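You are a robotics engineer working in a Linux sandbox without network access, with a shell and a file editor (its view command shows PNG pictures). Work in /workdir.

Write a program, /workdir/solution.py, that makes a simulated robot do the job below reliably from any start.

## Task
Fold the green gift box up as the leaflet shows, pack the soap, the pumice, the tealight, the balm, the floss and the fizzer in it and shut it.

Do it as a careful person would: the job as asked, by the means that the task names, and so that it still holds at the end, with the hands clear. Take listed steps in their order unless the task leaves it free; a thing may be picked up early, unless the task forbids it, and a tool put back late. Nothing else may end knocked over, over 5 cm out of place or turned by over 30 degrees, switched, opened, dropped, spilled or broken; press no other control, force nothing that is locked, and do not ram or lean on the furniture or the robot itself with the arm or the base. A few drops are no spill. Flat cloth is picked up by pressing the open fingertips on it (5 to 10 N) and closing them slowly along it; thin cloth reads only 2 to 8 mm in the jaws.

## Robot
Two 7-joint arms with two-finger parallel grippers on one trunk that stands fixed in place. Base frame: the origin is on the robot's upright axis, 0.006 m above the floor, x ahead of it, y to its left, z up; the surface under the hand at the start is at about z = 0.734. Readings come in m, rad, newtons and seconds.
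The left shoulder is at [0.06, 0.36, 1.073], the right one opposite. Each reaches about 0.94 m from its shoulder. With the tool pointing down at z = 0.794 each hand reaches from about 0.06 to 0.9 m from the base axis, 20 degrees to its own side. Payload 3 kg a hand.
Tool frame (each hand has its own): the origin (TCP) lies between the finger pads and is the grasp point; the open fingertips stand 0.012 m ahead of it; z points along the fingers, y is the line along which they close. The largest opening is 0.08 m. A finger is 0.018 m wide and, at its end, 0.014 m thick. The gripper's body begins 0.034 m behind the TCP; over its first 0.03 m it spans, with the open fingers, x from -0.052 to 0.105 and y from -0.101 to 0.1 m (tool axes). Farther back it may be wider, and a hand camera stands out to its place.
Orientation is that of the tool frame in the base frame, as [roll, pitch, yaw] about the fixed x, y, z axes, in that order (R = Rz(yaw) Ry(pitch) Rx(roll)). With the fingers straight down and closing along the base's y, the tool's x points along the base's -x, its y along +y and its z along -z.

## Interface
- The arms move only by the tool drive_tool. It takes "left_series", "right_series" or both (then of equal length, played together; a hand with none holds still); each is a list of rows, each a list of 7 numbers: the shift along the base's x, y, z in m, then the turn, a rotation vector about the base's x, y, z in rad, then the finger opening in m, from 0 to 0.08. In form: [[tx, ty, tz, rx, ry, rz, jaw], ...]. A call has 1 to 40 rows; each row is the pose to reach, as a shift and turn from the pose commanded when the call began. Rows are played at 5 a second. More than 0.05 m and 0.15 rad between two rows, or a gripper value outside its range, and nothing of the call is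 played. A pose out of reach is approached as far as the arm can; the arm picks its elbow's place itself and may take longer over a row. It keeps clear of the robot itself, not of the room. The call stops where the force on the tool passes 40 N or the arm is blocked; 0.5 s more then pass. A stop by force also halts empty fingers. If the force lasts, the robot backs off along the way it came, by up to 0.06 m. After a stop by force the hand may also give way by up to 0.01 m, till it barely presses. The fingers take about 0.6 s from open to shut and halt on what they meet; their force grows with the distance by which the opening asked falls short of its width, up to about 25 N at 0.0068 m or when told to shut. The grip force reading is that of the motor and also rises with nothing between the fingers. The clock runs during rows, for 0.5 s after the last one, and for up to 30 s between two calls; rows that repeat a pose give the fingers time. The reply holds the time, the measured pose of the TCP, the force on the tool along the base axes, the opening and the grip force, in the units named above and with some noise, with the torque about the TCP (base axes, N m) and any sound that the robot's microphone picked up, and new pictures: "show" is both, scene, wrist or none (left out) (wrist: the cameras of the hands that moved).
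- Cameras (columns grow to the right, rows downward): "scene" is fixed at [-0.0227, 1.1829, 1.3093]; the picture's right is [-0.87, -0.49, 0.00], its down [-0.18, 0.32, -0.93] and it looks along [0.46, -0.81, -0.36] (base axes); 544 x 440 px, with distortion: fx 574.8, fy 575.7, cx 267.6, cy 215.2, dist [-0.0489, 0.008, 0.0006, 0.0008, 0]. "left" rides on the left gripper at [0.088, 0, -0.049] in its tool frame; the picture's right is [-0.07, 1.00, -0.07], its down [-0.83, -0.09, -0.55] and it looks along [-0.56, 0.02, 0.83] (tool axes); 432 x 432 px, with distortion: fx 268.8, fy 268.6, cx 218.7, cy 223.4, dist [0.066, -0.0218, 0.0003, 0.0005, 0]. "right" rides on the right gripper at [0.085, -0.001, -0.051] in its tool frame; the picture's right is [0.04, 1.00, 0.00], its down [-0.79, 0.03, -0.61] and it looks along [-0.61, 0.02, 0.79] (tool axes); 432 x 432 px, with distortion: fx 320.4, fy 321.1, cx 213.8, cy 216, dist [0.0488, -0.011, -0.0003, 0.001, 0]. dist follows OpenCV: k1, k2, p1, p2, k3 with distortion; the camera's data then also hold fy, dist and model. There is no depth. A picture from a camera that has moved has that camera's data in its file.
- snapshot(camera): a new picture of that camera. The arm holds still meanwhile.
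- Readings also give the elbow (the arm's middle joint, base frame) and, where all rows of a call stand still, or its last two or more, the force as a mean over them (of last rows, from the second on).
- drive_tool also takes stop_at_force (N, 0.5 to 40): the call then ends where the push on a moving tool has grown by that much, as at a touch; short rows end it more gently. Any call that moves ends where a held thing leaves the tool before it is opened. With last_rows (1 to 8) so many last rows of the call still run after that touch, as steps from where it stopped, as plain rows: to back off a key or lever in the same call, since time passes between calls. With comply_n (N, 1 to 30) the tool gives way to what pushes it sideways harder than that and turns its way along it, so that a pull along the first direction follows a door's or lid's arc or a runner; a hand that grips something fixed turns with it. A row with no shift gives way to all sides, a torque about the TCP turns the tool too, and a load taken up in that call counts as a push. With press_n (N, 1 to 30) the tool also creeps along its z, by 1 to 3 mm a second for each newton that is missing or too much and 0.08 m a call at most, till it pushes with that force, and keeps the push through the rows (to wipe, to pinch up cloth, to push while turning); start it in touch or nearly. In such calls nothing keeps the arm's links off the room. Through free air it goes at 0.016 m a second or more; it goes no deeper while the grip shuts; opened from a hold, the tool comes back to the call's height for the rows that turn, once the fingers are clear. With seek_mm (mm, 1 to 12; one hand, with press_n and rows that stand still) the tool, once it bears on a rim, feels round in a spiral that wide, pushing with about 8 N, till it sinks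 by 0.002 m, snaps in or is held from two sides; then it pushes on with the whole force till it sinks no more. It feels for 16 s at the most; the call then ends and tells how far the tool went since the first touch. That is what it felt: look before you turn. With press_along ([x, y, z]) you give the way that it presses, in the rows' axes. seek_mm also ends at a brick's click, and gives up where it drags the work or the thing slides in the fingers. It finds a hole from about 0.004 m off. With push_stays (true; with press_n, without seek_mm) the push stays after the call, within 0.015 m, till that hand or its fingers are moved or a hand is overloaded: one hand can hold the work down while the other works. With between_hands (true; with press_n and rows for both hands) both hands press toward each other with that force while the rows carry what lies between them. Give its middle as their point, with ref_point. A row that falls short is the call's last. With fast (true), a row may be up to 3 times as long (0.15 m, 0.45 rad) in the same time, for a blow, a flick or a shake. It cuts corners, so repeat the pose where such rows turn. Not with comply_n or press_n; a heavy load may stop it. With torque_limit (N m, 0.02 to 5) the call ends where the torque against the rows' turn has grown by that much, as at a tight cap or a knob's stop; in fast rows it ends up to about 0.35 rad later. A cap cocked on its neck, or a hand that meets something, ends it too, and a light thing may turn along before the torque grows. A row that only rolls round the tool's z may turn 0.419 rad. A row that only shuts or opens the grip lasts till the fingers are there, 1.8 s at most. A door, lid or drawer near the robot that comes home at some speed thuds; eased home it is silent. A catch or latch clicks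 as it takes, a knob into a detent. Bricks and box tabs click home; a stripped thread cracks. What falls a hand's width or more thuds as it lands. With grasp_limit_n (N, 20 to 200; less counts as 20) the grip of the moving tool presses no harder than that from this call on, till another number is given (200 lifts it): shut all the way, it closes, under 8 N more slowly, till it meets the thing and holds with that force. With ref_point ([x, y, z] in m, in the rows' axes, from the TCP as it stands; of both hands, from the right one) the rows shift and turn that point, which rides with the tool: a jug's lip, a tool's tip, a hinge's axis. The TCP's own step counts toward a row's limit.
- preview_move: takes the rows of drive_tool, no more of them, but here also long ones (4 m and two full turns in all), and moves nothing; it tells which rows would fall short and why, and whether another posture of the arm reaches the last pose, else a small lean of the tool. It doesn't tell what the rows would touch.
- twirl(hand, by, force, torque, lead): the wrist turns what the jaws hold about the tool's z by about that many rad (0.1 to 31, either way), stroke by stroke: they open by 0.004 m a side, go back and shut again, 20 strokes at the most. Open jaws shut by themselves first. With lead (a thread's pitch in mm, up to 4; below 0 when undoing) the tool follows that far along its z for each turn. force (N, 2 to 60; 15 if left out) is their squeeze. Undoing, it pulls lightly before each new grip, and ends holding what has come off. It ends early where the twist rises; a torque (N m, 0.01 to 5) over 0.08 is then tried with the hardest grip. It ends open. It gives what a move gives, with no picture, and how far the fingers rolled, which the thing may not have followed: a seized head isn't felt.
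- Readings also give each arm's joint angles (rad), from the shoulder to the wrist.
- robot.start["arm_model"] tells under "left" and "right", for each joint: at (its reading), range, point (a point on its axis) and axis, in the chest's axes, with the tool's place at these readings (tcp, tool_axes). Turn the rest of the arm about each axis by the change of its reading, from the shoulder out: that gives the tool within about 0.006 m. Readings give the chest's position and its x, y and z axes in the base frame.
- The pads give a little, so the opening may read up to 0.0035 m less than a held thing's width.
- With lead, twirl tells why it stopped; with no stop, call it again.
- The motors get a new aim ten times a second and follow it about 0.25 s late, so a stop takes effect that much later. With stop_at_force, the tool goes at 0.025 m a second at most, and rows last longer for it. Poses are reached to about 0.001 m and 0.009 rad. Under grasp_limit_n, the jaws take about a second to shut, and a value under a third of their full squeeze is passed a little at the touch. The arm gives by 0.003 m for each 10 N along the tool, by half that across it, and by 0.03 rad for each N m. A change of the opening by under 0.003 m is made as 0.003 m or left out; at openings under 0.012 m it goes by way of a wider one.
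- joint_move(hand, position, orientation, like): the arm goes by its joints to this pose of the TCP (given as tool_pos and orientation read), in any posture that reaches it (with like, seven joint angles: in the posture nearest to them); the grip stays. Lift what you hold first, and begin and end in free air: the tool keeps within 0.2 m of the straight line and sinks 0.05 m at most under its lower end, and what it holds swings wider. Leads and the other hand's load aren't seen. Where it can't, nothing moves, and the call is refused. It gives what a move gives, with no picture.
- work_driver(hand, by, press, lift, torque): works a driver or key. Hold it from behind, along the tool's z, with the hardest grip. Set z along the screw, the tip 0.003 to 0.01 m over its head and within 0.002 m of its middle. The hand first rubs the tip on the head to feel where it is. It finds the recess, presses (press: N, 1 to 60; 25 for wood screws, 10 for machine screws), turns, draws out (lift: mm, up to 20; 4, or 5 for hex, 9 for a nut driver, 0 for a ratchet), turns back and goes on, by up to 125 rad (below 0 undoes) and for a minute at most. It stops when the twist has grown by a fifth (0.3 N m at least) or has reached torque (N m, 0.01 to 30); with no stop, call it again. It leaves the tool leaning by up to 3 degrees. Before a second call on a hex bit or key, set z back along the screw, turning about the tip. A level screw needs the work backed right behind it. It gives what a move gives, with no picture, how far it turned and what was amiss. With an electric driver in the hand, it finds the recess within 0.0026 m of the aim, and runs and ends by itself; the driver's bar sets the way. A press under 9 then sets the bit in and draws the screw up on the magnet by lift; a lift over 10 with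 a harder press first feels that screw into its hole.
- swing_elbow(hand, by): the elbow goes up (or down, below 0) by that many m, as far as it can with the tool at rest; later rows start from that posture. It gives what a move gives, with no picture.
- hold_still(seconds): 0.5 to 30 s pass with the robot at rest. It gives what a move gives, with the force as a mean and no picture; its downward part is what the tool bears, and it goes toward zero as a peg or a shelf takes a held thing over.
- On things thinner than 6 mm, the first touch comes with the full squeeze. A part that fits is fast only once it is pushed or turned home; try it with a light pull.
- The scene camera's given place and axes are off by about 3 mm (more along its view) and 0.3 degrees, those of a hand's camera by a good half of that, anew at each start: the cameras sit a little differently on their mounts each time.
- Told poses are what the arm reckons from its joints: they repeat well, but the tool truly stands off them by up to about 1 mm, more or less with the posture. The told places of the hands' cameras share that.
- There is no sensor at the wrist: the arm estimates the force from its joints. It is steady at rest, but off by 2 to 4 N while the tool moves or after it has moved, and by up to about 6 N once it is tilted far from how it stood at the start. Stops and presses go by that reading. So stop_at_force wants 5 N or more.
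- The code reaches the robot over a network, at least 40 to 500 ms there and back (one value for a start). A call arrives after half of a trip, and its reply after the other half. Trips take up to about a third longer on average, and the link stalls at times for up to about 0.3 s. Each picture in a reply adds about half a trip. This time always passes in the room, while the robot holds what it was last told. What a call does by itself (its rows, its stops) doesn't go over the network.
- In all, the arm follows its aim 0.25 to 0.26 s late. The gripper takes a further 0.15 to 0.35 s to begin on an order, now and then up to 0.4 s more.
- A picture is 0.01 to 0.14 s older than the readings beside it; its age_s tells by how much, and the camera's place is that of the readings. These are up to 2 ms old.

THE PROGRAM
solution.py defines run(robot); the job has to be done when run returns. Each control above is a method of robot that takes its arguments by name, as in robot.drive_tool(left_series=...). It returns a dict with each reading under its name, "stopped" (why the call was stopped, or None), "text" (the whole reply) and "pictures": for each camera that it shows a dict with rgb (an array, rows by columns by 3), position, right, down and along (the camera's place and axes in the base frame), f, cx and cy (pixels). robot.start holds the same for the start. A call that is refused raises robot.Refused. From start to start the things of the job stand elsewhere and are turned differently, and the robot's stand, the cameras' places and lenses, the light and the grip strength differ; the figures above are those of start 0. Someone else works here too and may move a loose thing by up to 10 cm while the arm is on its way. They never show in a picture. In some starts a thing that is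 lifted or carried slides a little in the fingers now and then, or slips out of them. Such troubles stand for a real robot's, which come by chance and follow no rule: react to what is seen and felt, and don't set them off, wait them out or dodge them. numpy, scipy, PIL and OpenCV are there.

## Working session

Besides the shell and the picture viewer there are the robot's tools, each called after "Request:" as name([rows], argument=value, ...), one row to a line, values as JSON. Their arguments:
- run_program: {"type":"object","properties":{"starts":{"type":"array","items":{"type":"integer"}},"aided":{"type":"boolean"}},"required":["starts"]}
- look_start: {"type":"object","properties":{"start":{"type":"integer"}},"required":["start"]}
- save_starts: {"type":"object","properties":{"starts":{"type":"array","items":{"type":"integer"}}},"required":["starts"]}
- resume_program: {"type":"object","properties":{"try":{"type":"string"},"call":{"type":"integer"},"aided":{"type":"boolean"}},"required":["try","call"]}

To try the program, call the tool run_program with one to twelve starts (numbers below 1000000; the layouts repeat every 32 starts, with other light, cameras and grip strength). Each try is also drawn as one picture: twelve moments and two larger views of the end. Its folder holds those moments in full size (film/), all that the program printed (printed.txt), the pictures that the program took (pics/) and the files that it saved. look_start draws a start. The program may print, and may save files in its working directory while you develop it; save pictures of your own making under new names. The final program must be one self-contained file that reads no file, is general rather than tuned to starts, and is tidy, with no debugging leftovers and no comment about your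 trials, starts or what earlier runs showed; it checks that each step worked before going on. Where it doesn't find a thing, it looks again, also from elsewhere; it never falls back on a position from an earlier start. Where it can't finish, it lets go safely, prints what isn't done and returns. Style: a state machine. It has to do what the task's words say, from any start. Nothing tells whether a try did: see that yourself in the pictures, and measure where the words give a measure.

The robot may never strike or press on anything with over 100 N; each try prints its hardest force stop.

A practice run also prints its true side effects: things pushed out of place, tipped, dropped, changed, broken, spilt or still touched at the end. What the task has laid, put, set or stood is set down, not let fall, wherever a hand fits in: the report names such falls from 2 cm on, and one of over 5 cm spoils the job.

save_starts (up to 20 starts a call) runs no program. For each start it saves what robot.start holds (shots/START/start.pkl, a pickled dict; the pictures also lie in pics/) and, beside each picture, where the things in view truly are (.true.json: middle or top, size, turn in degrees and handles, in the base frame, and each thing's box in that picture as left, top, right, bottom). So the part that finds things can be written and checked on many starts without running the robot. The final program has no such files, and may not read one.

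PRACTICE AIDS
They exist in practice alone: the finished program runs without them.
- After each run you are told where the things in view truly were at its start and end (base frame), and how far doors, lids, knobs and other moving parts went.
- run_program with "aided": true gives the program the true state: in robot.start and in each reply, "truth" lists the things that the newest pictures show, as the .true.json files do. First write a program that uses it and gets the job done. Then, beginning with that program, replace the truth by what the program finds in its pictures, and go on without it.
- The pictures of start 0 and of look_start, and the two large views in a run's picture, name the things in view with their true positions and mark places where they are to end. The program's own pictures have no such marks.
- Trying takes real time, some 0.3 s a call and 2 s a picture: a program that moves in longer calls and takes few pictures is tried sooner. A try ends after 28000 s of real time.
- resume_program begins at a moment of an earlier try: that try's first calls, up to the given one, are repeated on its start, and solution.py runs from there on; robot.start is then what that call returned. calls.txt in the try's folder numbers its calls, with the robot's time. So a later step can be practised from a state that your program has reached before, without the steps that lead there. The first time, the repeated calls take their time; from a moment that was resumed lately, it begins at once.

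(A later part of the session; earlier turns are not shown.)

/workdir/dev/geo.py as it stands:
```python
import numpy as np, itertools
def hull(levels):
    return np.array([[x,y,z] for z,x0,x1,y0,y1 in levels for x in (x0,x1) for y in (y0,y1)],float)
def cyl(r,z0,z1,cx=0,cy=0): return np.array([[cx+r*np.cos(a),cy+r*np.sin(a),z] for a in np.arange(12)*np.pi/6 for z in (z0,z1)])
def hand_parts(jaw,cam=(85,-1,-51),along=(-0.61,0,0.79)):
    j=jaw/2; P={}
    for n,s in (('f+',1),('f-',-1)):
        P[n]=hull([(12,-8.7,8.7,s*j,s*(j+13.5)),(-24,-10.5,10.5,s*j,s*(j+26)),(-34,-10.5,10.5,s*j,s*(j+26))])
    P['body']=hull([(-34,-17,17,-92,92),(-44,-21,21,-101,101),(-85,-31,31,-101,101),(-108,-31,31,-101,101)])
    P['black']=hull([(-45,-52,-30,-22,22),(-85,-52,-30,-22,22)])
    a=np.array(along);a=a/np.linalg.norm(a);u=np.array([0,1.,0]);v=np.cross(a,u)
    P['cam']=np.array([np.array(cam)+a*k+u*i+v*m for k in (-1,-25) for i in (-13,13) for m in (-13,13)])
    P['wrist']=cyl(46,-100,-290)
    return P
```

Request:
resume_program(try="015_start2", call=7, aided=true)

```text
start 2: the program ran to its end; ended at 152 s after 50 calls; force stops 0; side effects: none; picture: runs/025_start2/film.png
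truly, at the start (base frame, m): green gift box middle [0.565, -0.05, 0.744], turned -91.0 degrees; soap middle [0.594, -0.245, 0.751], turned -68.0 degrees; green gift box inside top [0.567, -0.05, 0.745], turned -91.0 degrees; pumice middle [0.498, -0.224, 0.752], turned -56.0 degrees; tealight middle [0.531, -0.448, 0.751], turned 33.0 degrees; balm middle [0.578, 0.2, 0.752], turned -120.0 degrees; floss middle [0.712, 0.224, 0.751], turned -158.0 degrees; fizzer middle [0.531, 0.302, 0.752], turned -125.0 degrees; green gift box right front ear middle [0.479, -0.159, 0.744], turned to 0.0 degrees (shut 90.0, open 0.0); green gift box right side middle [0.563, -0.161, 0.744], turned to 0.0 degrees (shut 90.0, open 0.0); green gift box front wall middle [0.482, -0.049, 0.744], turned to -0.0 degrees (shut 90.0, open 0.0); green gift box wall top middle [0.459, -0.048, 0.744], turned to -0.0 degrees (shut 90.0, open 0.0); green gift box inner wall middle [0.437, -0.048, 0.744], turned to 0.0 degrees (shut 90.0, open 0.0); green gift box right back ear middle [0.645, -0.162, 0.744], turned to 0.0 degrees (shut 90.0, open 0.0); green gift box left front ear middle [0.482, 0.062, 0.744], turned to 0.0 degrees (shut 90.0, open 0.0); green gift box left side middle [0.567, 0.061, 0.744], turned to 0.0 degrees (shut 90.0, open 0.0)
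truly, at the end (base frame, m): green gift box middle [0.469, -0.039, 0.744], turned -89.0 degrees; soap middle [0.594, -0.245, 0.751], turned -68.0 degrees; green gift box inside top [0.471, -0.039, 0.745], turned -89.0 degrees; pumice middle [0.498, -0.224, 0.752], turned -56.0 degrees; balm middle [0.578, 0.2, 0.752], turned -120.0 degrees; floss middle [0.712, 0.224, 0.751], turned -158.0 degrees; fizzer middle [0.531, 0.302, 0.752], turned -125.0 degrees; green gift box left side middle [0.468, 0.054, 0.763], turned to 87.9 degrees (shut 90.0, open 0.0); green gift box right side middle [0.47, -0.131, 0.763], turned to 87.3 degrees (shut 90.0, open 0.0); green gift box right back ear middle [0.533, -0.109, 0.764], turned to 81.9 degrees (shut 90.0, open 0.0); green gift box left back ear middle [0.531, 0.032, 0.763], turned to 86.2 degrees (shut 90.0, open 0.0); green gift box left front ear middle [0.408, 0.03, 0.763], turned to 90.4 degrees (shut 90.0, open 0.0); green gift box right front ear middle [0.408, -0.108, 0.764], turned to 87.1 degrees (shut 90.0, open 0.0); green gift box right lid wing middle [0.634, -0.138, 0.744], turned to 0.0 degrees (shut 90.0, open 0.0); green gift box left lid wing middle [0.632, 0.064, 0.744], turned to 0.0 degrees (shut 90.0, open 0.0); green gift box back wall middle [0.552, -0.038, 0.744], turned to -0.0 degrees (shut 90.0, open 0.0)
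truly, parts that move: green gift box right front ear turns from 90 (shut) to 0 (open) degrees: 0 at the start, -66.5 to 157.4 on the way, 87.1 at the end; green gift box right side turns from 90 (shut) to 0 (open) degrees: 0 at the start, -0.1 to 156.6 on the way, 87.3 at the end; green gift box front wall turns from 90 (shut) to 0 (open) degrees: -0 at the start, -0.1 to -0 on the way, 0 at the end; green gift box wall top turns from 90 (shut) to 0 (open) degrees: -0 at the start, -0 to -0 on the way, -0 at the end; green gift box inner wall turns from 90 (shut) to 0 (open) degrees: 0 at the start, 0 to 0 on the way, -0 at the end; green gift box right back ear turns from 90 (shut) to 0 (open) degrees: 0 at the start, -66.4 to 154.8 on the way, 81.9 at the end; green gift box left front ear turns from 90 (shut) to 0 (open) degrees: 0 at the start, -57 to 163.1 on the way, 90.4 at the end; green gift box left side turns from 90 (shut) to 0 (open) degrees: 0 at the start, -0.1 to 153.7 on the way, 87.9 at the end
```

```bash
/workdir/dev/l | sed 's/ F\[[^]]*\] w[0-9.]*//g'; tail -1 /workdir/runs/025*/calls.txt
```

```text
== 025_start2/
3 side  |l e[ 0.1  1.4 -1. ] |r e[ 1.3 -0.   7.7] ls=120 ([0.413, -0.04, 0.744], -90.0, 0)
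4 side 140  |l e[ 0.1  1.9 -0.1] |r e[ 1.4 -0.   7.7] ls=135 ([0.413, -0.04, 0.744], -90.0, 0)
5 side 162  |l e[0.1 3.8 5.1] |r e[ 1.5 -0.1  7.7] lbe=-24 lfe=-24 ls=146 ([0.413, -0.04, 0.744], -90.0, 0)
7 rel  |l e[ 1.1 -0.  -0.1] |r e[-0.1  0.2 -0.7] lbe=-30 lfe=-30 ls=91 ([0.414, -0.04, 0.744], -90.0, 0)
10 side  |l e[1.8 0.  7.2] |r e[ 0.3 -1.5 -1. ] lbe=-30 ls=91 rs=123 ([0.415, -0.039, 0.744], -90.0, 0)
11 side 140  |l e[1.9 0.1 7.2] |r e[-0.1 -2.2  1.1] lbe=-30 ls=91 rbe=-2 rfe=-2 rs=136 ([0.415, -0.039, 0.744], -90.0, 0)
12 side 162  |l e[2.  0.2 7.2] |r e[ 0.2 -3.7  5.5] lbe=-30 ls=91 rbe=-29 rfe=-29 rs=148 ([0.415, -0.039, 0.744], -90.0, 0)
14 rel  |l e[ 0.7  0.2 -0.8] |r e[ 0.9 -0.9 -0.3] lbe=-30 lfe=-30 ls=91 rbe=-37 rfe=-37 rs=93 ([0.415, -0.039, 0.744], -90.0, 0)
17 clamp  |l e[ 0.6 -0.5 -0.4] |r e[-0.1  0.2 -0.1] lbe=-30 lfe=-30 ls=91 rbe=-37 rfe=-37 rs=93 ([0.415, -0.039, 0.744], -90.0, 0)
20 rel  |l e[ 0.3  0.4 -0.4] |r e[-0.4 -0.3 -0.9] lbe=-23 lfe=-30 ls=91 rbe=-29 rfe=-37 rs=93 ([0.466, -0.04, 0.744], -90.0, 0)
[466.5 -40.2 742.4] -90.0
24 ear a  |r e[-0.8  0.4 -0.2] lbe=-23 lfe=-30 ls=91 rfe=80 rs=88 ([0.467, -0.04, 0.744], -90.0, 0)
25 ear b  |r e[0.2 0.  1.4] lbe=-23 lfe=-30 ls=91 rfe=157 rs=92 ([0.468, -0.04, 0.744], -89.0, 0)
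26 ear rel  |r e[ 0.2 -0.3 -0.1] lbe=-23 lfe=-30 ls=91 rfe=87 rs=92 ([0.468, -0.04, 0.744], -89.0, 0)
28 ear a  |r e[-0.1  0.6  0.3] lbe=-23 lfe=-30 ls=91 rbe=86 rfe=87 rs=89 ([0.468, -0.04, 0.744], -89.0, 0)
29 ear b  |r e[-0.5  0.   0.4] lbe=-23 lfe=-30 ls=91 rbe=155 rfe=87 rs=85 ([0.468, -0.04, 0.744], -89.0, 0)
30 ear rel  |r e[-0.2 -0.6 -0.1] lbe=-23 lfe=-30 ls=91 rbe=86 rs=84 ([0.468, -0.041, 0.744], -89.0, 0)
35 ear a  |l e[ 0.   0.4 -0.5] lfe=82 ls=87 rbe=82 rfe=87 rs=84 ([0.468, -0.04, 0.744], -89.0, 0)
36 ear b  |l e[ 0.6 -0.   1. ] lbe=-23 lfe=163 ls=91 rbe=82 rfe=87 rs=84 ([0.469, -0.04, 0.744], -90.0, 0)
37 ear rel  |l e[ 0.4 -0.5 -0.3] lfe=90 ls=91 rbe=82 rfe=87 rs=84 ([0.469, -0.04, 0.744], -90.0, 0)
39 ear a  |l e[0.7 0.1 0.3] lbe=83 lfe=90 ls=86 rbe=82 rfe=87 rs=84 ([0.469, -0.04, 0.744], -90.0, 0)
40 ear b  |l e[ 0.1 -0.1 -0.2] lbe=156 lfe=90 ls=86 rbe=82 rfe=87 rs=84 ([0.469, -0.04, 0.744], -89.0, 0)
41 ear rel  |l e[-0.3  0.5 -0. ] lbe=86 lfe=90 ls=84 rbe=82 rfe=87 rs=84 ([0.469, -0.04, 0.744], -89.0, 0)
45 clamp  |l e[ 0.3 -0.3 -0.5] |r e[ 0.3  0.1 -0.3] lbe=86 lfe=90 ls=88 rbe=82 rfe=87 rs=87 ([0.469, -0.039, 0.744], -89.0, 0)
48 rel  |l e[ 0.2  0.3 -0.5] |r e[-0.4 -0.7 -0.7] lbe=86 lfe=90 ls=88 rbe=82 rfe=87 rs=87 ([0.469, -0.039, 0.744], -89.0, 0)
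57 151.8 s drive_tool
```

```bash
cd /workdir && ls && cat dev/lib1.py && cat dev/man.py && cat solution.py
```

```text
dev
pics
runs
shots
solution.py
start0
import numpy as np, sys, pickle
from scipy.spatial.transform import Rotation as Rot
np.set_printoptions(precision=1,suppress=True,linewidth=200)
HANDS=('left','right')
FLIP=np.diag([1.,-1.,-1.])
def V(*a): return np.array(a,float)
def cosd(a): return np.cos(np.radians(a))
def sind(a): return np.sin(np.radians(a))
def rz(d): return Rot.from_euler('z',d,degrees=True).as_matrix()
def axes(q): return Rot.from_euler('ZYX',q[3:6],degrees=True).as_matrix()@FLIP
def other(h): return 'right' if h=='left' else 'left'
def pose(p,az=180,tilt=0,roll=0,jaw=0,pt=(0,0,12)):
    q=V(0,0,0,az,tilt,roll,jaw); q[:3]=np.asarray(p)-axes(q)@V(*pt); return q
def tolog(): sys.stdout=open('log.txt','w',buffering=1)
class Stop(Exception): pass
class Rig:
    def __init__(s,robot):
        s.r=robot; s.o=robot.start; s.q={h:V(0,0,0,180,0,0,80) for h in HANDS}; s.T={}; s.cam={}; s.n=0
        for h in HANDS: s.q[h]=s.meas(h)
        s.note(s.o)
    def note(s,o):
        s.o=o; s.fresh={}
        for h in HANDS:
            p=(o.get('pictures') or {}).get(h)
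            if p is not None and h+'_tool_pos' in o:
                m=s.meas(h); R=axes(m)
                s.cam[h]=(R.T@(p['position']*1000-m[:3]),R.T@np.c_[p['right'],p['down'],p['along']])
        for t in o.get('truth') or []:
            n=t['name'].replace('green gift box ','').replace('green gift ','')
            s.T[n]=t; s.fresh[n]=t
    def meas(s,h):
        R=Rot.from_euler('xyz',s.o[h+'_orientation']).as_matrix()
        a=Rot.from_matrix(R@FLIP).as_euler('ZYX',degrees=True)
        a[0]+=360*round((s.q[h][3]-a[0])/360)
        return np.r_[np.array(s.o[h+'_tool_pos'])*1000,a,np.clip(s.o[h+'_width']*1000,0,80)]
    def go(s,W,v=30,w=8,hold=0,show='none',**kw):
        W={h:np.atleast_2d(np.array(x,float)) for h,x in W.items()}
        n=max(len(x) for x in W.values())
        cur={h:s.q[h] for h in W}; out={h:[] for h in W}
        for i in range(n):
            nx={h:W[h][min(i,len(W[h])-1)] for h in W}
            m=max(1,int(np.ceil(max(max(np.linalg.norm((nx[h]-cur[h])[:3])/v,np.linalg.norm((nx[h]-cur[h])[3:6])/w) for h in W)-1e-6)))
            for h in W:
                for k in range(1,m+1):
                    q=cur[h]+(nx[h]-cur[h])*k/m; q[6]=nx[h][6]; out[h].append(q)
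            cur=nx
        for h in W: out[h]+=[out[h][-1]]*hold
        N=len(next(iter(out.values())))
        for a in range(0,N,40):
            rows={h+'_series':[[float(x) for x in np.r_[(q-s.q[h])[:3]/1000,Rot.from_matrix(axes(q)@axes(s.q[h]).T).as_rotvec(),q[6]/1000]] for q in out[h][a:a+40]] for h in W}
            o=s.r.drive_tool(**rows,show=show if a+40>=N else 'none',**kw); s.n+=1
            for h in W: s.q[h]=out[h][min(N,a+40)-1]
            s.note(o)
            extra=[l for l in o['text'].split('\n') if not l.startswith(('time','left_','right_','chest','truth','left joints','right joints','stops so far','stopped'))]
            if extra: print('   TEXT',s.n,str(extra)[:300])
            if 'out of reach' in o['text']: s.r.snapshot(camera='scene'); raise Stop('reach')
            if o['stopped']:
                print('   STOPPED',s.n,o['stopped'])
                for h in HANDS: s.q[h]=np.r_[s.meas(h)[:6],s.q[h][6]]
                if 'stop_at_force' not in kw:
                    s.r.snapshot(camera='scene'); raise Stop('stop')
                break
        return s.o
    def lookpose(s,h,c,t,down=(1,0,0),jaw=80):
        c=np.array(c,float);a=np.array(t)-c;a/=np.linalg.norm(a);r=np.cross(down,a);r/=np.linalg.norm(r);d=np.cross(a,r)
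        Rt=Rot.from_matrix(np.c_[r,d,a]@s.cam[h][1].T).as_matrix()
        e=Rot.from_matrix(Rt@FLIP).as_euler('ZYX',degrees=True); e[0]%=360
        return np.r_[c-Rt@s.cam[h][0],e,jaw]
    def rep(s,tag,hs=HANDS):
        m=''
        for h in hs:
            m+=f" |{h[0]} e{(s.meas(h)-s.q[h])[:3]} F{np.round(s.o[h+'_wrist_force']).astype(int)} w{s.o[h+'_width']*1000:.1f}"
        a=' '.join(''.join(w[0] for w in n.split())+f"={t['now']:.0f}" for n,t in sorted(s.fresh.items()) if 'now' in t and abs(t['now'])>0.9)
        b=s.fresh.get('box')
        print(s.n,tag,m,a,(b['centre'],b['yaw'],b['tilt']) if b else '')
    def up(s,h,z): q=s.q[h].copy(); q[2]=z; return q
class Box:
    def __init__(s,c,yaw,z): s.c=V(c[0],c[1],z); s.yaw=yaw; s.R=rz(yaw)
    def p(s,x,y,z=0): return s.c+s.R@V(x,y,z)
    def pose(s,x,y,z,az,tilt=0,roll=0,jaw=0,pt=(0,0,12)): return pose(s.p(x,y,z),(s.yaw+az)%360,tilt,roll,jaw,pt)
    def side(s,k,x,y,z,tilt=0,jaw=0,pt=(0,0,12),roll=0,daz=0):
        """pose for the hand on side k; x outward, pt given as (outward, box y, along fingers)"""
        return s.pose(k*x,y,z,(0 if k>0 else 180)+k*daz,tilt,k*roll,jaw,(pt[0],-k*pt[1],pt[2]))
    def hand(s,k): return 'right' if k*sind(s.yaw)<0 else 'left'
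PIV={'left side':(-91.5,0),'right side':(91.5,0),'front wall':(0,-64),'back wall':(0,64)}
def truebox(g,z):
    t=g.T['box']; A=[(0,0)]; P=[t['centre'][:2]]
    for n,a in PIV.items():
        if n in g.fresh: A.append(a); P.append(g.fresh[n]['pivot'][:2])
    A=np.array(A,float);P=np.array(P)*1000; yaw=t['yaw']
    return Box((P-A@rz(yaw)[:2,:2].T).mean(0),yaw,z)
from lib1 import *
def touch(g,h,q):
    g.go({h:q+V(0,0,15,0,0,0,0)}); g.go({h:q-V(0,0,3,0,0,0,0)},v=5,hold=1)
    return g.meas(h)[2]-q[2]
def shift_blank(g,B,T,y=25,sq=1.5):
    def P(b,x,z): return {B.hand(k):b.side(k,x,y,z,pt=(-8.7,0,12)) for k in (-1,1)}
    g.go(P(B,136,60)); g.go(P(B,136,0),v=12); g.go(P(B,128.5-sq,0),v=3,hold=1,show='both'); g.rep('clamp')
    path=[P(Box(B.c+(T.c-B.c)*u,B.yaw+(T.yaw-B.yaw)*u,B.c[2]),128.5-sq,0) for u in np.linspace(0,1,13)[1:]]
    g.go({h:[p[h] for p in path] for h in HANDS},v=10,w=3,hold=1,show='both'); g.rep('moved')
    g.go(P(T,136,0.5),v=4); g.go(P(T,136,60),show='both'); g.rep('rel')
def hold(g,B,k,x=35,y=25,tilt=5,jaw=30):
    return [B.side(k,x,y,z,tilt,jaw,(8.7,0,12)) for z in (60,7,-3)]
def side_up(g,B,k,top=162):
    h=B.hand(k); o=other(h); H=hold(g,B,-k,x=42,y=40,tilt=8); H[2][2]-=2
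    def L(d,z,y=-52): return B.side(k,91.5+d,y,z,30,0,(-8.7,0,3))
    def A(a,y=-52): return L(37*cosd(a)+1.5*sind(a),37*sind(a),y)
    def T(a,t,r=29): return B.side(k,91.5+r*cosd(a)+1.5*sind(a),-10,1.5+r*sind(a)-1.5*cosd(a),t,0,(-8.7,0,12))
    g.go({o:H[:2],h:[L(55,70),L(55,10)]},v=20); g.go({o:H[2],h:L(55,0)},v=2.5)
    g.go({h:[A(a) for a in np.linspace(0,70,8)]+[A(85,-30),T(112,25),T(125,15)]},v=5,w=4,show='both'); g.rep('side')
    for a in (140,top):
        g.go({h:[T(a,5)]},v=2,w=4,show='both'); g.rep(f'side {a}')
    g.r.hold_still(seconds=8)
    g.go({h:[T(140,5),T(115,5,31),T(100,5,55)]},v=8); g.go({o:H[0],h:L(30,80)},v=20,show='both'); g.rep('rel')
def ear_in(g,B,k,e,tilt=8):
    h=B.hand(k)
    def E(a,r,c,z=34,hx=93): return B.side(k,hx-r*sind(a)+1.5*cosd(a),e*(61+r*cosd(a)+1.5*sind(a)),z,tilt,0,(c*8.7,-e*19,-4))
    g.go({h:[E(0,24,-1,80,140),E(0,24,-1,32,140)]},v=20)
    g.go({h:[E(0,36,-1,32),E(30,38,-1,32),E(60,37,-1,33),E(90,35,-1,35)]},v=8,show='both'); g.rep('ear a',[h])
    g.go({h:[E(105,19,1,36),E(125,27,1,35),E(145,31,1),E(160,32,1)]},v=8,show='both',hold=10); g.rep('ear b',[h])
    g.go({h:[E(120,33,1),E(80,33,1,38),E(70,35,1,80)]},v=12,show='both'); g.rep('ear rel',[h])
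def ears(g,B,k):
    h=B.hand(k); o=other(h); H=hold(g,B,-k,x=60,tilt=5)
    g.go({o:H[:2],h:B.side(k,128,-100,60,8)}); g.go({o:H[2]},v=2.5)
    for e in (-1,1): ear_in(g,B,k,e)
    g.go({o:H[0],h:B.side(k,100,40,70,5)},v=20)
def shift_tray(g,B,T):
    def P(b,x,z): return {B.hand(k):b.side(k,x,25,z,pt=(-8.7,0,12)) for k in (-1,1)}
    g.go(P(B,122,60)); g.go(P(B,122,22),v=20); g.go(P(B,95,22),v=8); g.rep('clamp')
    g.go(P(T,95,22),v=12,w=3); g.go(P(T,120,22),v=8); g.go(P(T,125,70),show='both'); g.rep('rel')
def chain(fw,top,r,off=0):
    """point r along the inner wall from the wall's top crease, off toward its outer face"""
    a=fw+top
    return -64-38*cosd(fw)-r*cosd(a)-off*sind(a), 1.5+38*sind(fw)+r*sind(a)-off*cosd(a)
def front1(g,B,k):
    h=B.hand(k); o=other(h); H=hold(g,B,-k,x=36,y=86,tilt=6,jaw=80); H[2][2]-=2
    def C(y,z,x=87,t=35,s=14): return B.side(k,x,y,z,t,36,(-8.7,18+13.5+0.35*s,12-s))
    g.go({o:H[:2],h:[C(-128,80,110),C(-128,10,110)]},v=20); g.go({o:H[2],h:C(-128,-1,110)},v=2.5)
    g.go({h:[C(-128,-1),C(-126,22),C(-113,44),C(-95,58),C(-78,63),C(-62,64)]},v=6,show='both',hold=10); g.rep('f1')
    g.go({h:[C(-95,58),C(-118,45),C(-150,45,90)]},v=10,show='both'); g.rep('f1 rel')
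def front2(g,B,k):
    h=B.hand(k)
    J=36
    def A(fw,top,roll,s=16): return B.side(k,50,*chain(fw,top,45,1.5),10,J,(0,J/2+13.5+0.35*s,12-s),roll=-roll)
    def E(fw,top,roll,r=29): return B.side(k,50,*chain(fw,top,r,2.5),10,J,(0,J/2+13.5,12),roll=-roll)
    def F(y,z,j=J,x=50,t=10): return B.side(k,x,y,z,t,j,(0,-j/2,12))
    g.go({h:A(28,0,0)+np.r_[B.R@V(0,-15,0),0,0,0,0]},v=12)
    for f,a in ((A,(42,5,0)),(A,(58,12,22)),(A,(62,30,44)),(A,(60,55,44)),(E,(62,80,35)),(E,(68,102,20)),(E,(74,122,8))):
        g.go({h:[f(*a)]},v=4,w=4,show='both'); g.rep(f'e{a}')
    for y,z in ((-76,22),(-76,12)):
        g.go({h:[F(y,z)]},v=4,show='both'); g.rep(f'd{z}')
    for y,j in ((-70,26),(-67,18),(-66,10)):
        g.go({h:[F(y,12,j)]},v=1.5,show='both',hold=2); g.rep(f'j{j}')
def front3(g,B,k):
    h=B.hand(k)
    def F(y,z,j,x=50,t=10): return B.side(k,x,y,z,t,j,(0,-j/2,12))
    g.go({h:[F(-76,12,30)]},hold=3); g.go({h:F(-76,70,30)},v=10,show='both'); g.rep('rel')
import sys; sys.path.insert(0,'/workdir/dev')
from man import *
def run(robot):
    tolog()
    g=Rig(robot); B=truebox(g,742.4)
    for k in (-1,1): side_up(g,B,k); B=truebox(g,742.4)
    shift_tray(g,B,Box((387+108,-40),-90,742.4)); B=truebox(g,742.4); print(B.c,B.yaw)
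    for k in (1,-1): ears(g,B,k)
    B=truebox(g,742.4)
    shift_tray(g,B,B)
```

```bash
cd /workdir && cat dev/sim.py && cat dev/t1.py && cat dev/l dev/f
```

```text
"""own rough physics stand-in for designing strokes"""
import numpy as np, mujoco, cv2
from scipy.spatial import ConvexHull
from scipy.spatial.transform import Rotation as Rot
import geo
FLIP=np.diag([1.,-1,-1])
def rect(x0,x1,y0,y1): return [(x0,y0),(x1,y0),(x1,y1),(x0,y1)]
def mir(p,k): return [(k*x,y) for x,y in p]
PARTS={'box':(None,None,None,[rect(-90,90,-55,62.5),rect(-90,90,-62.5,-60),rect(-32,32,-60,-55),rect(68,90,-60,-55),rect(-90,-68,-60,-55)],0)}
for k,n in ((-1,'left'),(1,'right')):
    PARTS[n+' side']=('box',(k*91.5,0),(0,-k,0),[mir(rect(91.5,128.5,-61,61),k)],122)
    PARTS[n+' front ear']=(n+' side',(k*110,-61),(-1,0,0),[mir([(95,-61),(126.7,-61),(126.7,-89),(117.5,-109),(95,-109)],k)],32)
    PARTS[n+' back ear']=(n+' side',(k*110,61),(1,0,0),[mir([(95,61),(126.7,61),(126.7,87),(117.5,106),(95,106)],k)],32)
PARTS['front wall']=('box',(0,-64),(-1,0,0),[rect(-92.5,92.5,-102,-64)],183)
PARTS['wall top']=('front wall',(0,-102),(-1,0,0),[rect(-88,88,-109,-102)],176)
PARTS['inner wall']=('wall top',(0,-109),(-1,0,0),[[(-88,-109),(88,-109),(85.5,-144),(-85.5,-144)],rect(33,67,-147,-144),rect(-67,-33,-147,-144)],176)
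PARTS['back wall']=('box',(0,64),(1,0,0),[rect(-91.5,91.5,64,102)],183)
PARTS['lid']=('back wall',(0,102),(1,0,0),[rect(-86.7,86.7,102,220.3)],174)
PARTS['lid flap']=('lid',(0,220.3),(1,0,0),[[(-81,220.3),(81,220.3),(70.5,249),(-70.5,249)]],162)
for k,n in ((-1,'left'),(1,'right')):
    PARTS[n+' lid wing']=('lid',(k*86.7,160),(0,-k,0),[mir([(86.7,213),(116,202),(116,141),(108,126),(99,114),(92,109),(86.7,107.5)],k)],105)
class Fake:
    class Refused(Exception): pass
    def __init__(s,c=(412,-40),yaw=-90,edge=387,z=742.4,kk=1.0,ratio=0.53,yld=16.7,fr=4.6,mu=0.5,folds=None,err=None,load=0,zoff=0):
        s.ratio,s.yld=ratio,np.radians(yld); s.z=z; s.err=err or {h:np.zeros(3) for h in ('left','right')}
        assets=[]; s.verts={}; s.My={}
        def geom(name,v,extra):
            v=np.array(v,float)/1000; s.verts[name]=v
            assets.append(f'<mesh name="{name}" vertex="{" ".join(map(str,v.ravel()))}"/>')
            return f'<geom name="{name}" type="mesh" mesh="{name}" {extra}/>'
        def body(n):
            par,piv,ax,polys,L=PARTS[n]; piv=piv or (0,0); pp=(PARTS[par][1] or (0,0)) if par else (0,0)
            if par:
                My=0.115*L/122*kk; K=My/np.radians(yld); s.My[n]=My
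                x=f'<body name="{n}" pos="{(piv[0]-pp[0])/1000} {(piv[1]-pp[1])/1000} 0"><joint name="{n}" axis="{ax[0]} {ax[1]} {ax[2]}" stiffness="{K}" frictionloss="{My*0.075}" damping="{My*0.03}" armature="{My*3e-4}" solreffriction="0.004 1" solimpfriction="0.99 0.999 0.001"/>'
            else:
                x=f'<body name="{n}" pos="{c[0]/1000} {c[1]/1000} {(z+1.5+zoff)/1000}" euler="0 0 {yaw}"><joint type="free" armature="0.00002"/>'
                if load: x+=f'<geom name="load" type="box" size=".07 .04 .009" pos="0 0.003 0.0106" mass="{load}"/>'
            for i,p in enumerate(polys): x+=geom(f'{n}{i}',[(a-piv[0],b-piv[1],t) for a,b in p for t in (-1.5,1.5)],'density="170"')
            for m in PARTS:
                if PARTS[m][0]==n: x+=body(m)
            return x+'</body>'
        hands='';act=''
        for h in ('left','right'):
            P=geo.hand_parts(0)
            hands+=f'<body name="{h}" gravcomp="1"><inertial pos="0 0 0" mass="2" diaginertia=".01 .01 .01"/>'
            for i,a in enumerate(('1 0 0','0 1 0','0 0 1')):
                hands+=f'<joint name="{h}{i}" type="slide" axis="{a}"/>'; act+=f'<position joint="{h}{i}" kp="2400" kv="120"/>'
            for i,a in enumerate(('0 0 1','0 1 0','1 0 0')):
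                hands+=f'<joint name="{h}{i+3}" axis="{a}"/>'; act+=f'<position joint="{h}{i+3}" kp="33" kv="1.5"/>'
            for n,v in P.items():
                if n[0]!='f': hands+=geom(h[0]+':'+n,v@FLIP,'mass="0"')
            for n,sg in (('f+',-1),('f-',1)):
                hands+=f'<body name="{h}{n}" gravcomp="1"><joint name="{h}{n}" type="slide" axis="0 {sg} 0" damping="150"/>'+geom(h[0]+':'+n,P[n]@FLIP,'mass="0.1"')+'</body>'
            hands+='</body>'
            act+=f'<position joint="{h}f+" kp="14000" forcerange="-50 50"/>'
        xml=f'''<mujoco><option timestep="0.001" integrator="implicitfast" cone="elliptic" impratio="5"><flag multiccd="enable"/></option><default><geom friction="{mu}" solref="0.003 1" solimp="0.98 0.995 0.0005"/></default>
<worldbody><geom name="table" type="box" size="0.3 0.8 0.015" pos="{edge/1000+0.3} 0 {z/1000-0.015}"/>{body('box')}{hands}</worldbody>
<asset>{"".join(assets)}</asset><contact><exclude body1="leftf+" body2="leftf-"/><exclude body1="rightf+" body2="rightf-"/></contact>
<equality><joint joint1="leftf+" joint2="leftf-" solref="0.003 1"/><joint joint1="rightf+" joint2="rightf-" solref="0.003 1"/></equality><actuator>{act}</actuator></mujoco>'''
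        s.m=mujoco.MjModel.from_xml_string(xml); s.d=mujoco.MjData(s.m)
        s.names=[n for n in PARTS if n!='box']; s.ia=np.array([s.m.joint(n).qposadr[0] for n in s.names])
        s.cmd={'left':np.array([.45,.2,.95,np.pi/2,0,0,0]),'right':np.array([.45,-.25,.95,1.5*np.pi,0,0,0])}
        s.ih={h:s.m.joint(h+'0').qposadr[0] for h in s.cmd}
        for i,h in enumerate(s.cmd): s.d.qpos[s.ih[h]:s.ih[h]+6]=s.cmd[h][:6]; s.d.ctrl[7*i:7*i+7]=s.cmd[h]
        s.ij=np.array([s.m.joint(n).id for n in s.names]); s.Myv=np.array([s.My[n] for n in s.names]); s.top=np.full(len(s.names),s.yld)
        for n,a in (folds or {}).items():
            a=np.radians(np.broadcast_to(a,2)); j=s.m.joint(n).qposadr[0]; s.d.qpos[j]=a[0]; s.m.qpos_spring[j]=a[1]; s.top[s.names.index(n)]=a[1]/(ratio+0.1)+s.yld
        s.frames=[]; s.touch={}; s.latch=False; s.peak={}
        s.m.jnt_stiffness[s.ij]=s.Myv/(s.top-ratio*(s.top-s.yld))
        s.step(200); s.start=s.reply()
    def step(s,n):
        for _ in range(n//10):
            mujoco.mj_step(s.m,s.d,10)
            q=s.d.qpos[s.ia]; r=s.m.qpos_spring[s.ia]
            s.top=np.maximum(s.top,q); r0=s.ratio*(s.top-s.yld); r=np.maximum(r,r0)
            r=r+np.maximum(0,(s.ratio+0.113)*(q-s.yld)-r)*0.01/6
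            s.m.qpos_spring[s.ia]=r; s.m.jnt_stiffness[s.ij]=s.Myv/np.maximum(s.top-r0,r-q)
            for n_,a in zip(s.names,np.degrees(q)): s.peak[n_]=max(s.peak.get(n_,0),a)
        f=np.zeros(6); cur={}
        for i in range(s.d.ncon):
            c=s.d.contact[i]; mujoco.mj_contactForce(s.m,s.d,i,f)
            key=(s.m.geom(c.geom1).name,s.m.geom(c.geom2).name); cur[key]=cur.get(key,0)+f[0]
        s.cur=cur
        for k,v in cur.items(): s.touch[k]=max(s.touch.get(k,0),v)
    def ang(s): return dict(zip(s.names,np.degrees(s.d.qpos[s.ia])))
    def contacts(s,thr=0.5):
        ab=lambda n: n if ':' in n else ''.join(w[0] for w in n.split())+n[-1].strip('0')
        t={f'{ab(a)}|{ab(b)}':round(v) for (a,b),v in s.touch.items() if v>thr and not (a=='table' and ':' not in b)}; s.touch={}
        return ' '.join(f'{k}={v}' for k,v in t.items())
    def reply(s):
        o=dict(stopped=None,text='time',pictures={},time=s.d.time)
        for i,h in enumerate(s.cmd):
            q=s.d.qpos[s.ih[h]:s.ih[h]+8]
            o[h+'_tool_pos']=q[:3]-s.err[h]/1000; o[h+'_orientation']=Rot.from_matrix(Rot.from_euler('ZYX',q[3:6]).as_matrix()@FLIP).as_euler('xyz')
            o[h+'_width']=q[6]+q[7]; o[h+'_wrist_force']=-s.d.actuator_force[7*i:7*i+3]
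        b=s.d.body('box'); R=b.xmat.reshape(3,3)
        o['truth']=[dict(name='box',centre=np.round(b.xpos,4).tolist(),yaw=round(float(np.degrees(np.arctan2(R[1,0],R[0,0]))),1),tilt=round(np.degrees(np.arccos(min(1,R[2,2])))))]
        o['truth']+=[dict(name=n,now=a,pivot=s.d.body(n).xpos.copy()) for n,a in s.ang().items()]
        return o
    def hold_still(s,seconds): s.step(int(seconds*1000)); return s.reply()
    def snapshot(s,camera): return s.reply()
    def drive_tool(s,left_series=None,right_series=None,show='none',**kw):
        S={h:x for h,x in (('left',left_series),('right',right_series)) if x}; c0={h:s.cmd[h].copy() for h in S}
        for i in range(len(next(iter(S.values())))):
            a={h:s.cmd[h].copy() for h in S}
            for h in S:
                r=S[h][i]; e=(Rot.from_rotvec(r[3:6])*Rot.from_euler('ZYX',c0[h][3:6])).as_euler('ZYX'); e[0]+=2*np.pi*round((a[h][3]-e[0])/2/np.pi)
                s.cmd[h]=np.r_[c0[h][:3]+r[:3],e,r[6]/2]
            for u in np.arange(1,11)/10:
                for j,h in enumerate(s.cmd):
                    if h in S: s.d.ctrl[7*j:7*j+7]=a[h]+(s.cmd[h]-a[h])*u+np.r_[s.err[h]/1000,0,0,0,0]
                s.step(20)
        s.step(300)
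        if show!='none': s.frames.append(s.scene())
        return s.reply()
    def scene(s):
        out=[]
        for n,v in s.verts.items():
            b=s.d.body(s.m.geom(n).bodyid[0]); out.append((n,(v@b.xmat.reshape(3,3).T+b.xpos)*1000))
        t=s.m.geom('table'); out.append(('table',(t.pos+t.size*np.array([[a,b,c] for a in (-1,1) for b in (-1,1) for c in (-1,1)]))*1000))
        return out
def draw(scene,c,az,el,W=420,Hh=320,sc=1.5,skip=()):
    a=Rot.from_euler('ZY',[az,el],degrees=True).as_matrix(); al,rt,dn=a[:,0],-a[:,1],-a[:,2]
    im=np.full((Hh,W,3),255,np.uint8); Z=np.full((Hh,W),1e9); yy,xx=np.mgrid[:Hh,:W]
    for n,v in scene:
        if any(k in n for k in skip): continue
        P=np.c_[(v-c)@rt*sc+W/2,(v-c)@dn*sc+Hh/2,(v-c)@al*sc]; hull=ConvexHull(P)
        col=np.array((120,170,210) if n=='table' else (220,200,200) if ':' in n else (60,120,230) if 'ear' in n else (200,170,40) if 'wing' in n or 'flap' in n or 'inner' in n else (90,190,80))
        for f,e in zip(hull.simplices,hull.equations):
            if e[2]>-1e-6: continue
            m=np.zeros((Hh,W),np.uint8); cv2.fillConvexPoly(m,np.round(P[f,:2]*16).astype(np.int32),1,shift=4)
            z=np.maximum(-(e[0]*xx+e[1]*yy+e[3])/e[2],P[f,2].min()); m=(m>0)&(z<Z); Z[m]=z[m]; im[m]=col*(0.6+0.4*(e[:3]@[-.3,-.6,-.74]))
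    return im
from man import *; from sim import *; from mont import mont; import time
F={'left side':(80,76),'right side':(80,76)}; F.update({f'{a} {b} ear':(80,76) for a in ('left','right') for b in ('front','back')})
t=time.time()
r=Fake((495,-40),folds=F); g=Rig(r); B=truebox(g,742.4)
rep=g.rep
def rp(*a): rep(*a); print('      ',r.contacts())
g.rep=rp
front1(g,B,-1); front2(g,B,-1); print(time.time()-t)
mont([draw(f,B.p(-60,-70,40),-80,10,sc=2.5,skip=('r:','cam','wrist')) for f in r.frames[1:10]])
#!/bin/bash
cd /workdir/runs; for d in $(ls -d */ | tail -${1:-1}); do echo "== $d"; cut -c1-${2:-220} $d/log.txt; done
#!/bin/bash
cut -c1-220 | sed 's/|r e[^w]*w[0-9.]*//; s/[lr]be=[0-9]* //g; s/b|r:f+=[0-9]* //; s/l|r:f-=[0-9]*//'
```

```bash
cd /workdir && ls runs/025_start2 runs/025_start2/pics | head -40; cut -c1-150 runs/025_start2/calls.txt | tail -40; cat dev/geo.py dev/mont.py dev/vis0.py; ls runs/001_start0/pics | head -30
```

```text
runs/025_start2:
calls.txt
film
film.png
log.txt
pics
printed.txt
solution.py

runs/025_start2/pics:
011_left.json
011_left.png
011_right.json
011_right.png
011_scene.json
011_scene.png
014_left.json
014_left.png
014_scene.json
014_scene.png
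015_left.json
015_left.png
015_scene.json
015_scene.png
016_left.json
016_left.png
016_scene.json
016_scene.png
020_left.json
020_left.png
020_right.json
020_right.png
020_scene.json
020_scene.png
024_right.json
024_right.png
024_scene.json
024_scene.png
025_right.json
025_right.png
18 56.6 s drive_tool
19 58.7 s drive_tool
20 60.6 s drive_tool
21 69.4 s hold_still
22 71.6 s drive_tool
23 73.0 s drive_tool
24 74.6 s drive_tool
25 75.7 s drive_tool
26 77.1 s drive_tool
27 79.1 s drive_tool
28 80.5 s drive_tool
29 81.5 s drive_tool
30 83.9 s drive_tool
31 85.3 s drive_tool
32 86.9 s drive_tool
33 90.8 s drive_tool
34 94.9 s drive_tool
35 97.2 s drive_tool
36 100.9 s drive_tool
37 105.2 s drive_tool
38 109.6 s drive_tool
39 112.3 s drive_tool
40 113.8 s drive_tool
41 115.8 s drive_tool
42 117.2 s drive_tool
43 118.9 s drive_tool
44 122.7 s drive_tool
45 126.9 s drive_tool
46 129.2 s drive_tool
47 132.9 s drive_tool
48 136.9 s drive_tool
49 141.0 s drive_tool
50 143.4 s drive_tool
51 144.9 s drive_tool
52 146.1 s drive_tool
53 147.1 s drive_tool
54 148.5 s drive_tool
55 149.4 s drive_tool
56 150.8 s drive_tool
57 151.8 s drive_tool
import numpy as np, itertools
def hull(levels):
    return np.array([[x,y,z] for z,x0,x1,y0,y1 in levels for x in (x0,x1) for y in (y0,y1)],float)
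def cyl(r,z0,z1,cx=0,cy=0): return np.array([[cx+r*np.cos(a),cy+r*np.sin(a),z] for a in np.arange(12)*np.pi/6 for z in (z0,z1)])
def hand_parts(jaw,cam=(85,-1,-51),along=(-0.61,0,0.79)):
    j=jaw/2; P={}
    for n,s in (('f+',1),('f-',-1)):
        P[n]=hull([(12,-8.7,8.7,s*j,s*(j+13.5)),(-24,-10.5,10.5,s*j,s*(j+26)),(-34,-10.5,10.5,s*j,s*(j+26))])
    P['body']=hull([(-34,-17,17,-92,92),(-44,-21,21,-101,101),(-85,-31,31,-101,101),(-108,-31,31,-101,101)])
    P['black']=hull([(-45,-52,-30,-22,22),(-85,-52,-30,-22,22)])
    a=np.array(along);a=a/np.linalg.norm(a);u=np.array([0,1.,0]);v=np.cross(a,u)
    P['cam']=np.array([np.array(cam)+a*k+u*i+v*m for k in (-1,-25) for i in (-13,13) for m in (-13,13)])
    P['wrist']=cyl(46,-100,-290)
    return P
import sys,cv2,numpy as np
def mont(fs,out='/tmp/m.png',cols=3,scale=1.0):
    ims=[]
    for f in fs:
        im=cv2.imread(f) if isinstance(f,str) else f
        im=cv2.resize(im,None,fx=scale,fy=scale,interpolation=cv2.INTER_AREA if scale<1 else cv2.INTER_CUBIC)
        if isinstance(f,str): cv2.putText(im,f.split('/')[-1][:-4],(3,12),0,0.42,(0,255,255),1)
        ims.append(im)
    h=max(i.shape[0] for i in ims); w=max(i.shape[1] for i in ims)
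    rows=(len(ims)+cols-1)//cols
    M=np.zeros((rows*h,cols*w,3),np.uint8)
    for k,i in enumerate(ims): M[k//cols*h:k//cols*h+i.shape[0],k%cols*w:k%cols*w+i.shape[1]]=i
    cv2.imwrite(out,M)
if __name__=='__main__':
    mont(sys.argv[3:],cols=int(sys.argv[1]),scale=float(sys.argv[2]))
import numpy as np, cv2, json
def load(f):
    p=json.load(open(f[:-4]+'.json')); p={k:(np.array(v) if isinstance(v,list) else v) for k,v in p.items()}
    p['rgb']=cv2.imread(f)[:,:,::-1].copy(); return p
def proj(p,X):
    d=X-p['position']; z=d@p['along']; x=d@p['right']/z; y=d@p['down']/z
    k1,k2,p1,p2,k3=p['dist']; r=x*x+y*y; g=1+k1*r+k2*r*r+k3*r**3
    return np.stack([p['cx']+p['f']*(x*g+2*p1*x*y+p2*(r+2*x*x)),p['cy']+p['fy']*(y*g+p1*(r+2*y*y)+2*p2*x*y)],-1)ls: cannot access 'runs/001_start0/pics': No such file or directory
```

```bash
cd /workdir && ls runs; ls runs/*_start0/pics | head -30; ls pics | head; ls /tmp/*.png | head -30
```

```text
003_start0
004_start0
005_start2
006_start2
007_start2
008_start2
009_start2
010_start2
011_start2
012_start2
013_start2
014_start2
015_start2
016_start2
017_start2
018_start2
019_start2
020_start2
021_start2
022_start2
023_start2
024_start2
025_start2
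runs/003_start0/pics:
000_left.json
000_left.png
000_right.json
000_right.png
000_scene.json
000_scene.png
002_right.json
002_right.png
004_right.json
004_right.png
005_right.json
005_right.png
007_right.json
007_right.png
008_right.json
008_right.png
010_right.json
010_right.png

runs/004_start0/pics:
000_left.json
000_left.png
000_right.json
000_right.png
000_scene.json
000_scene.png
001_left.json
001_left.png
005_left.json
/tmp/m.png
/tmp/m_left0.png
/tmp/m_left1.png
/tmp/m_right0.png
/tmp/m_right1.png
/tmp/m_scene0.png
/tmp/m_scene1.png
```

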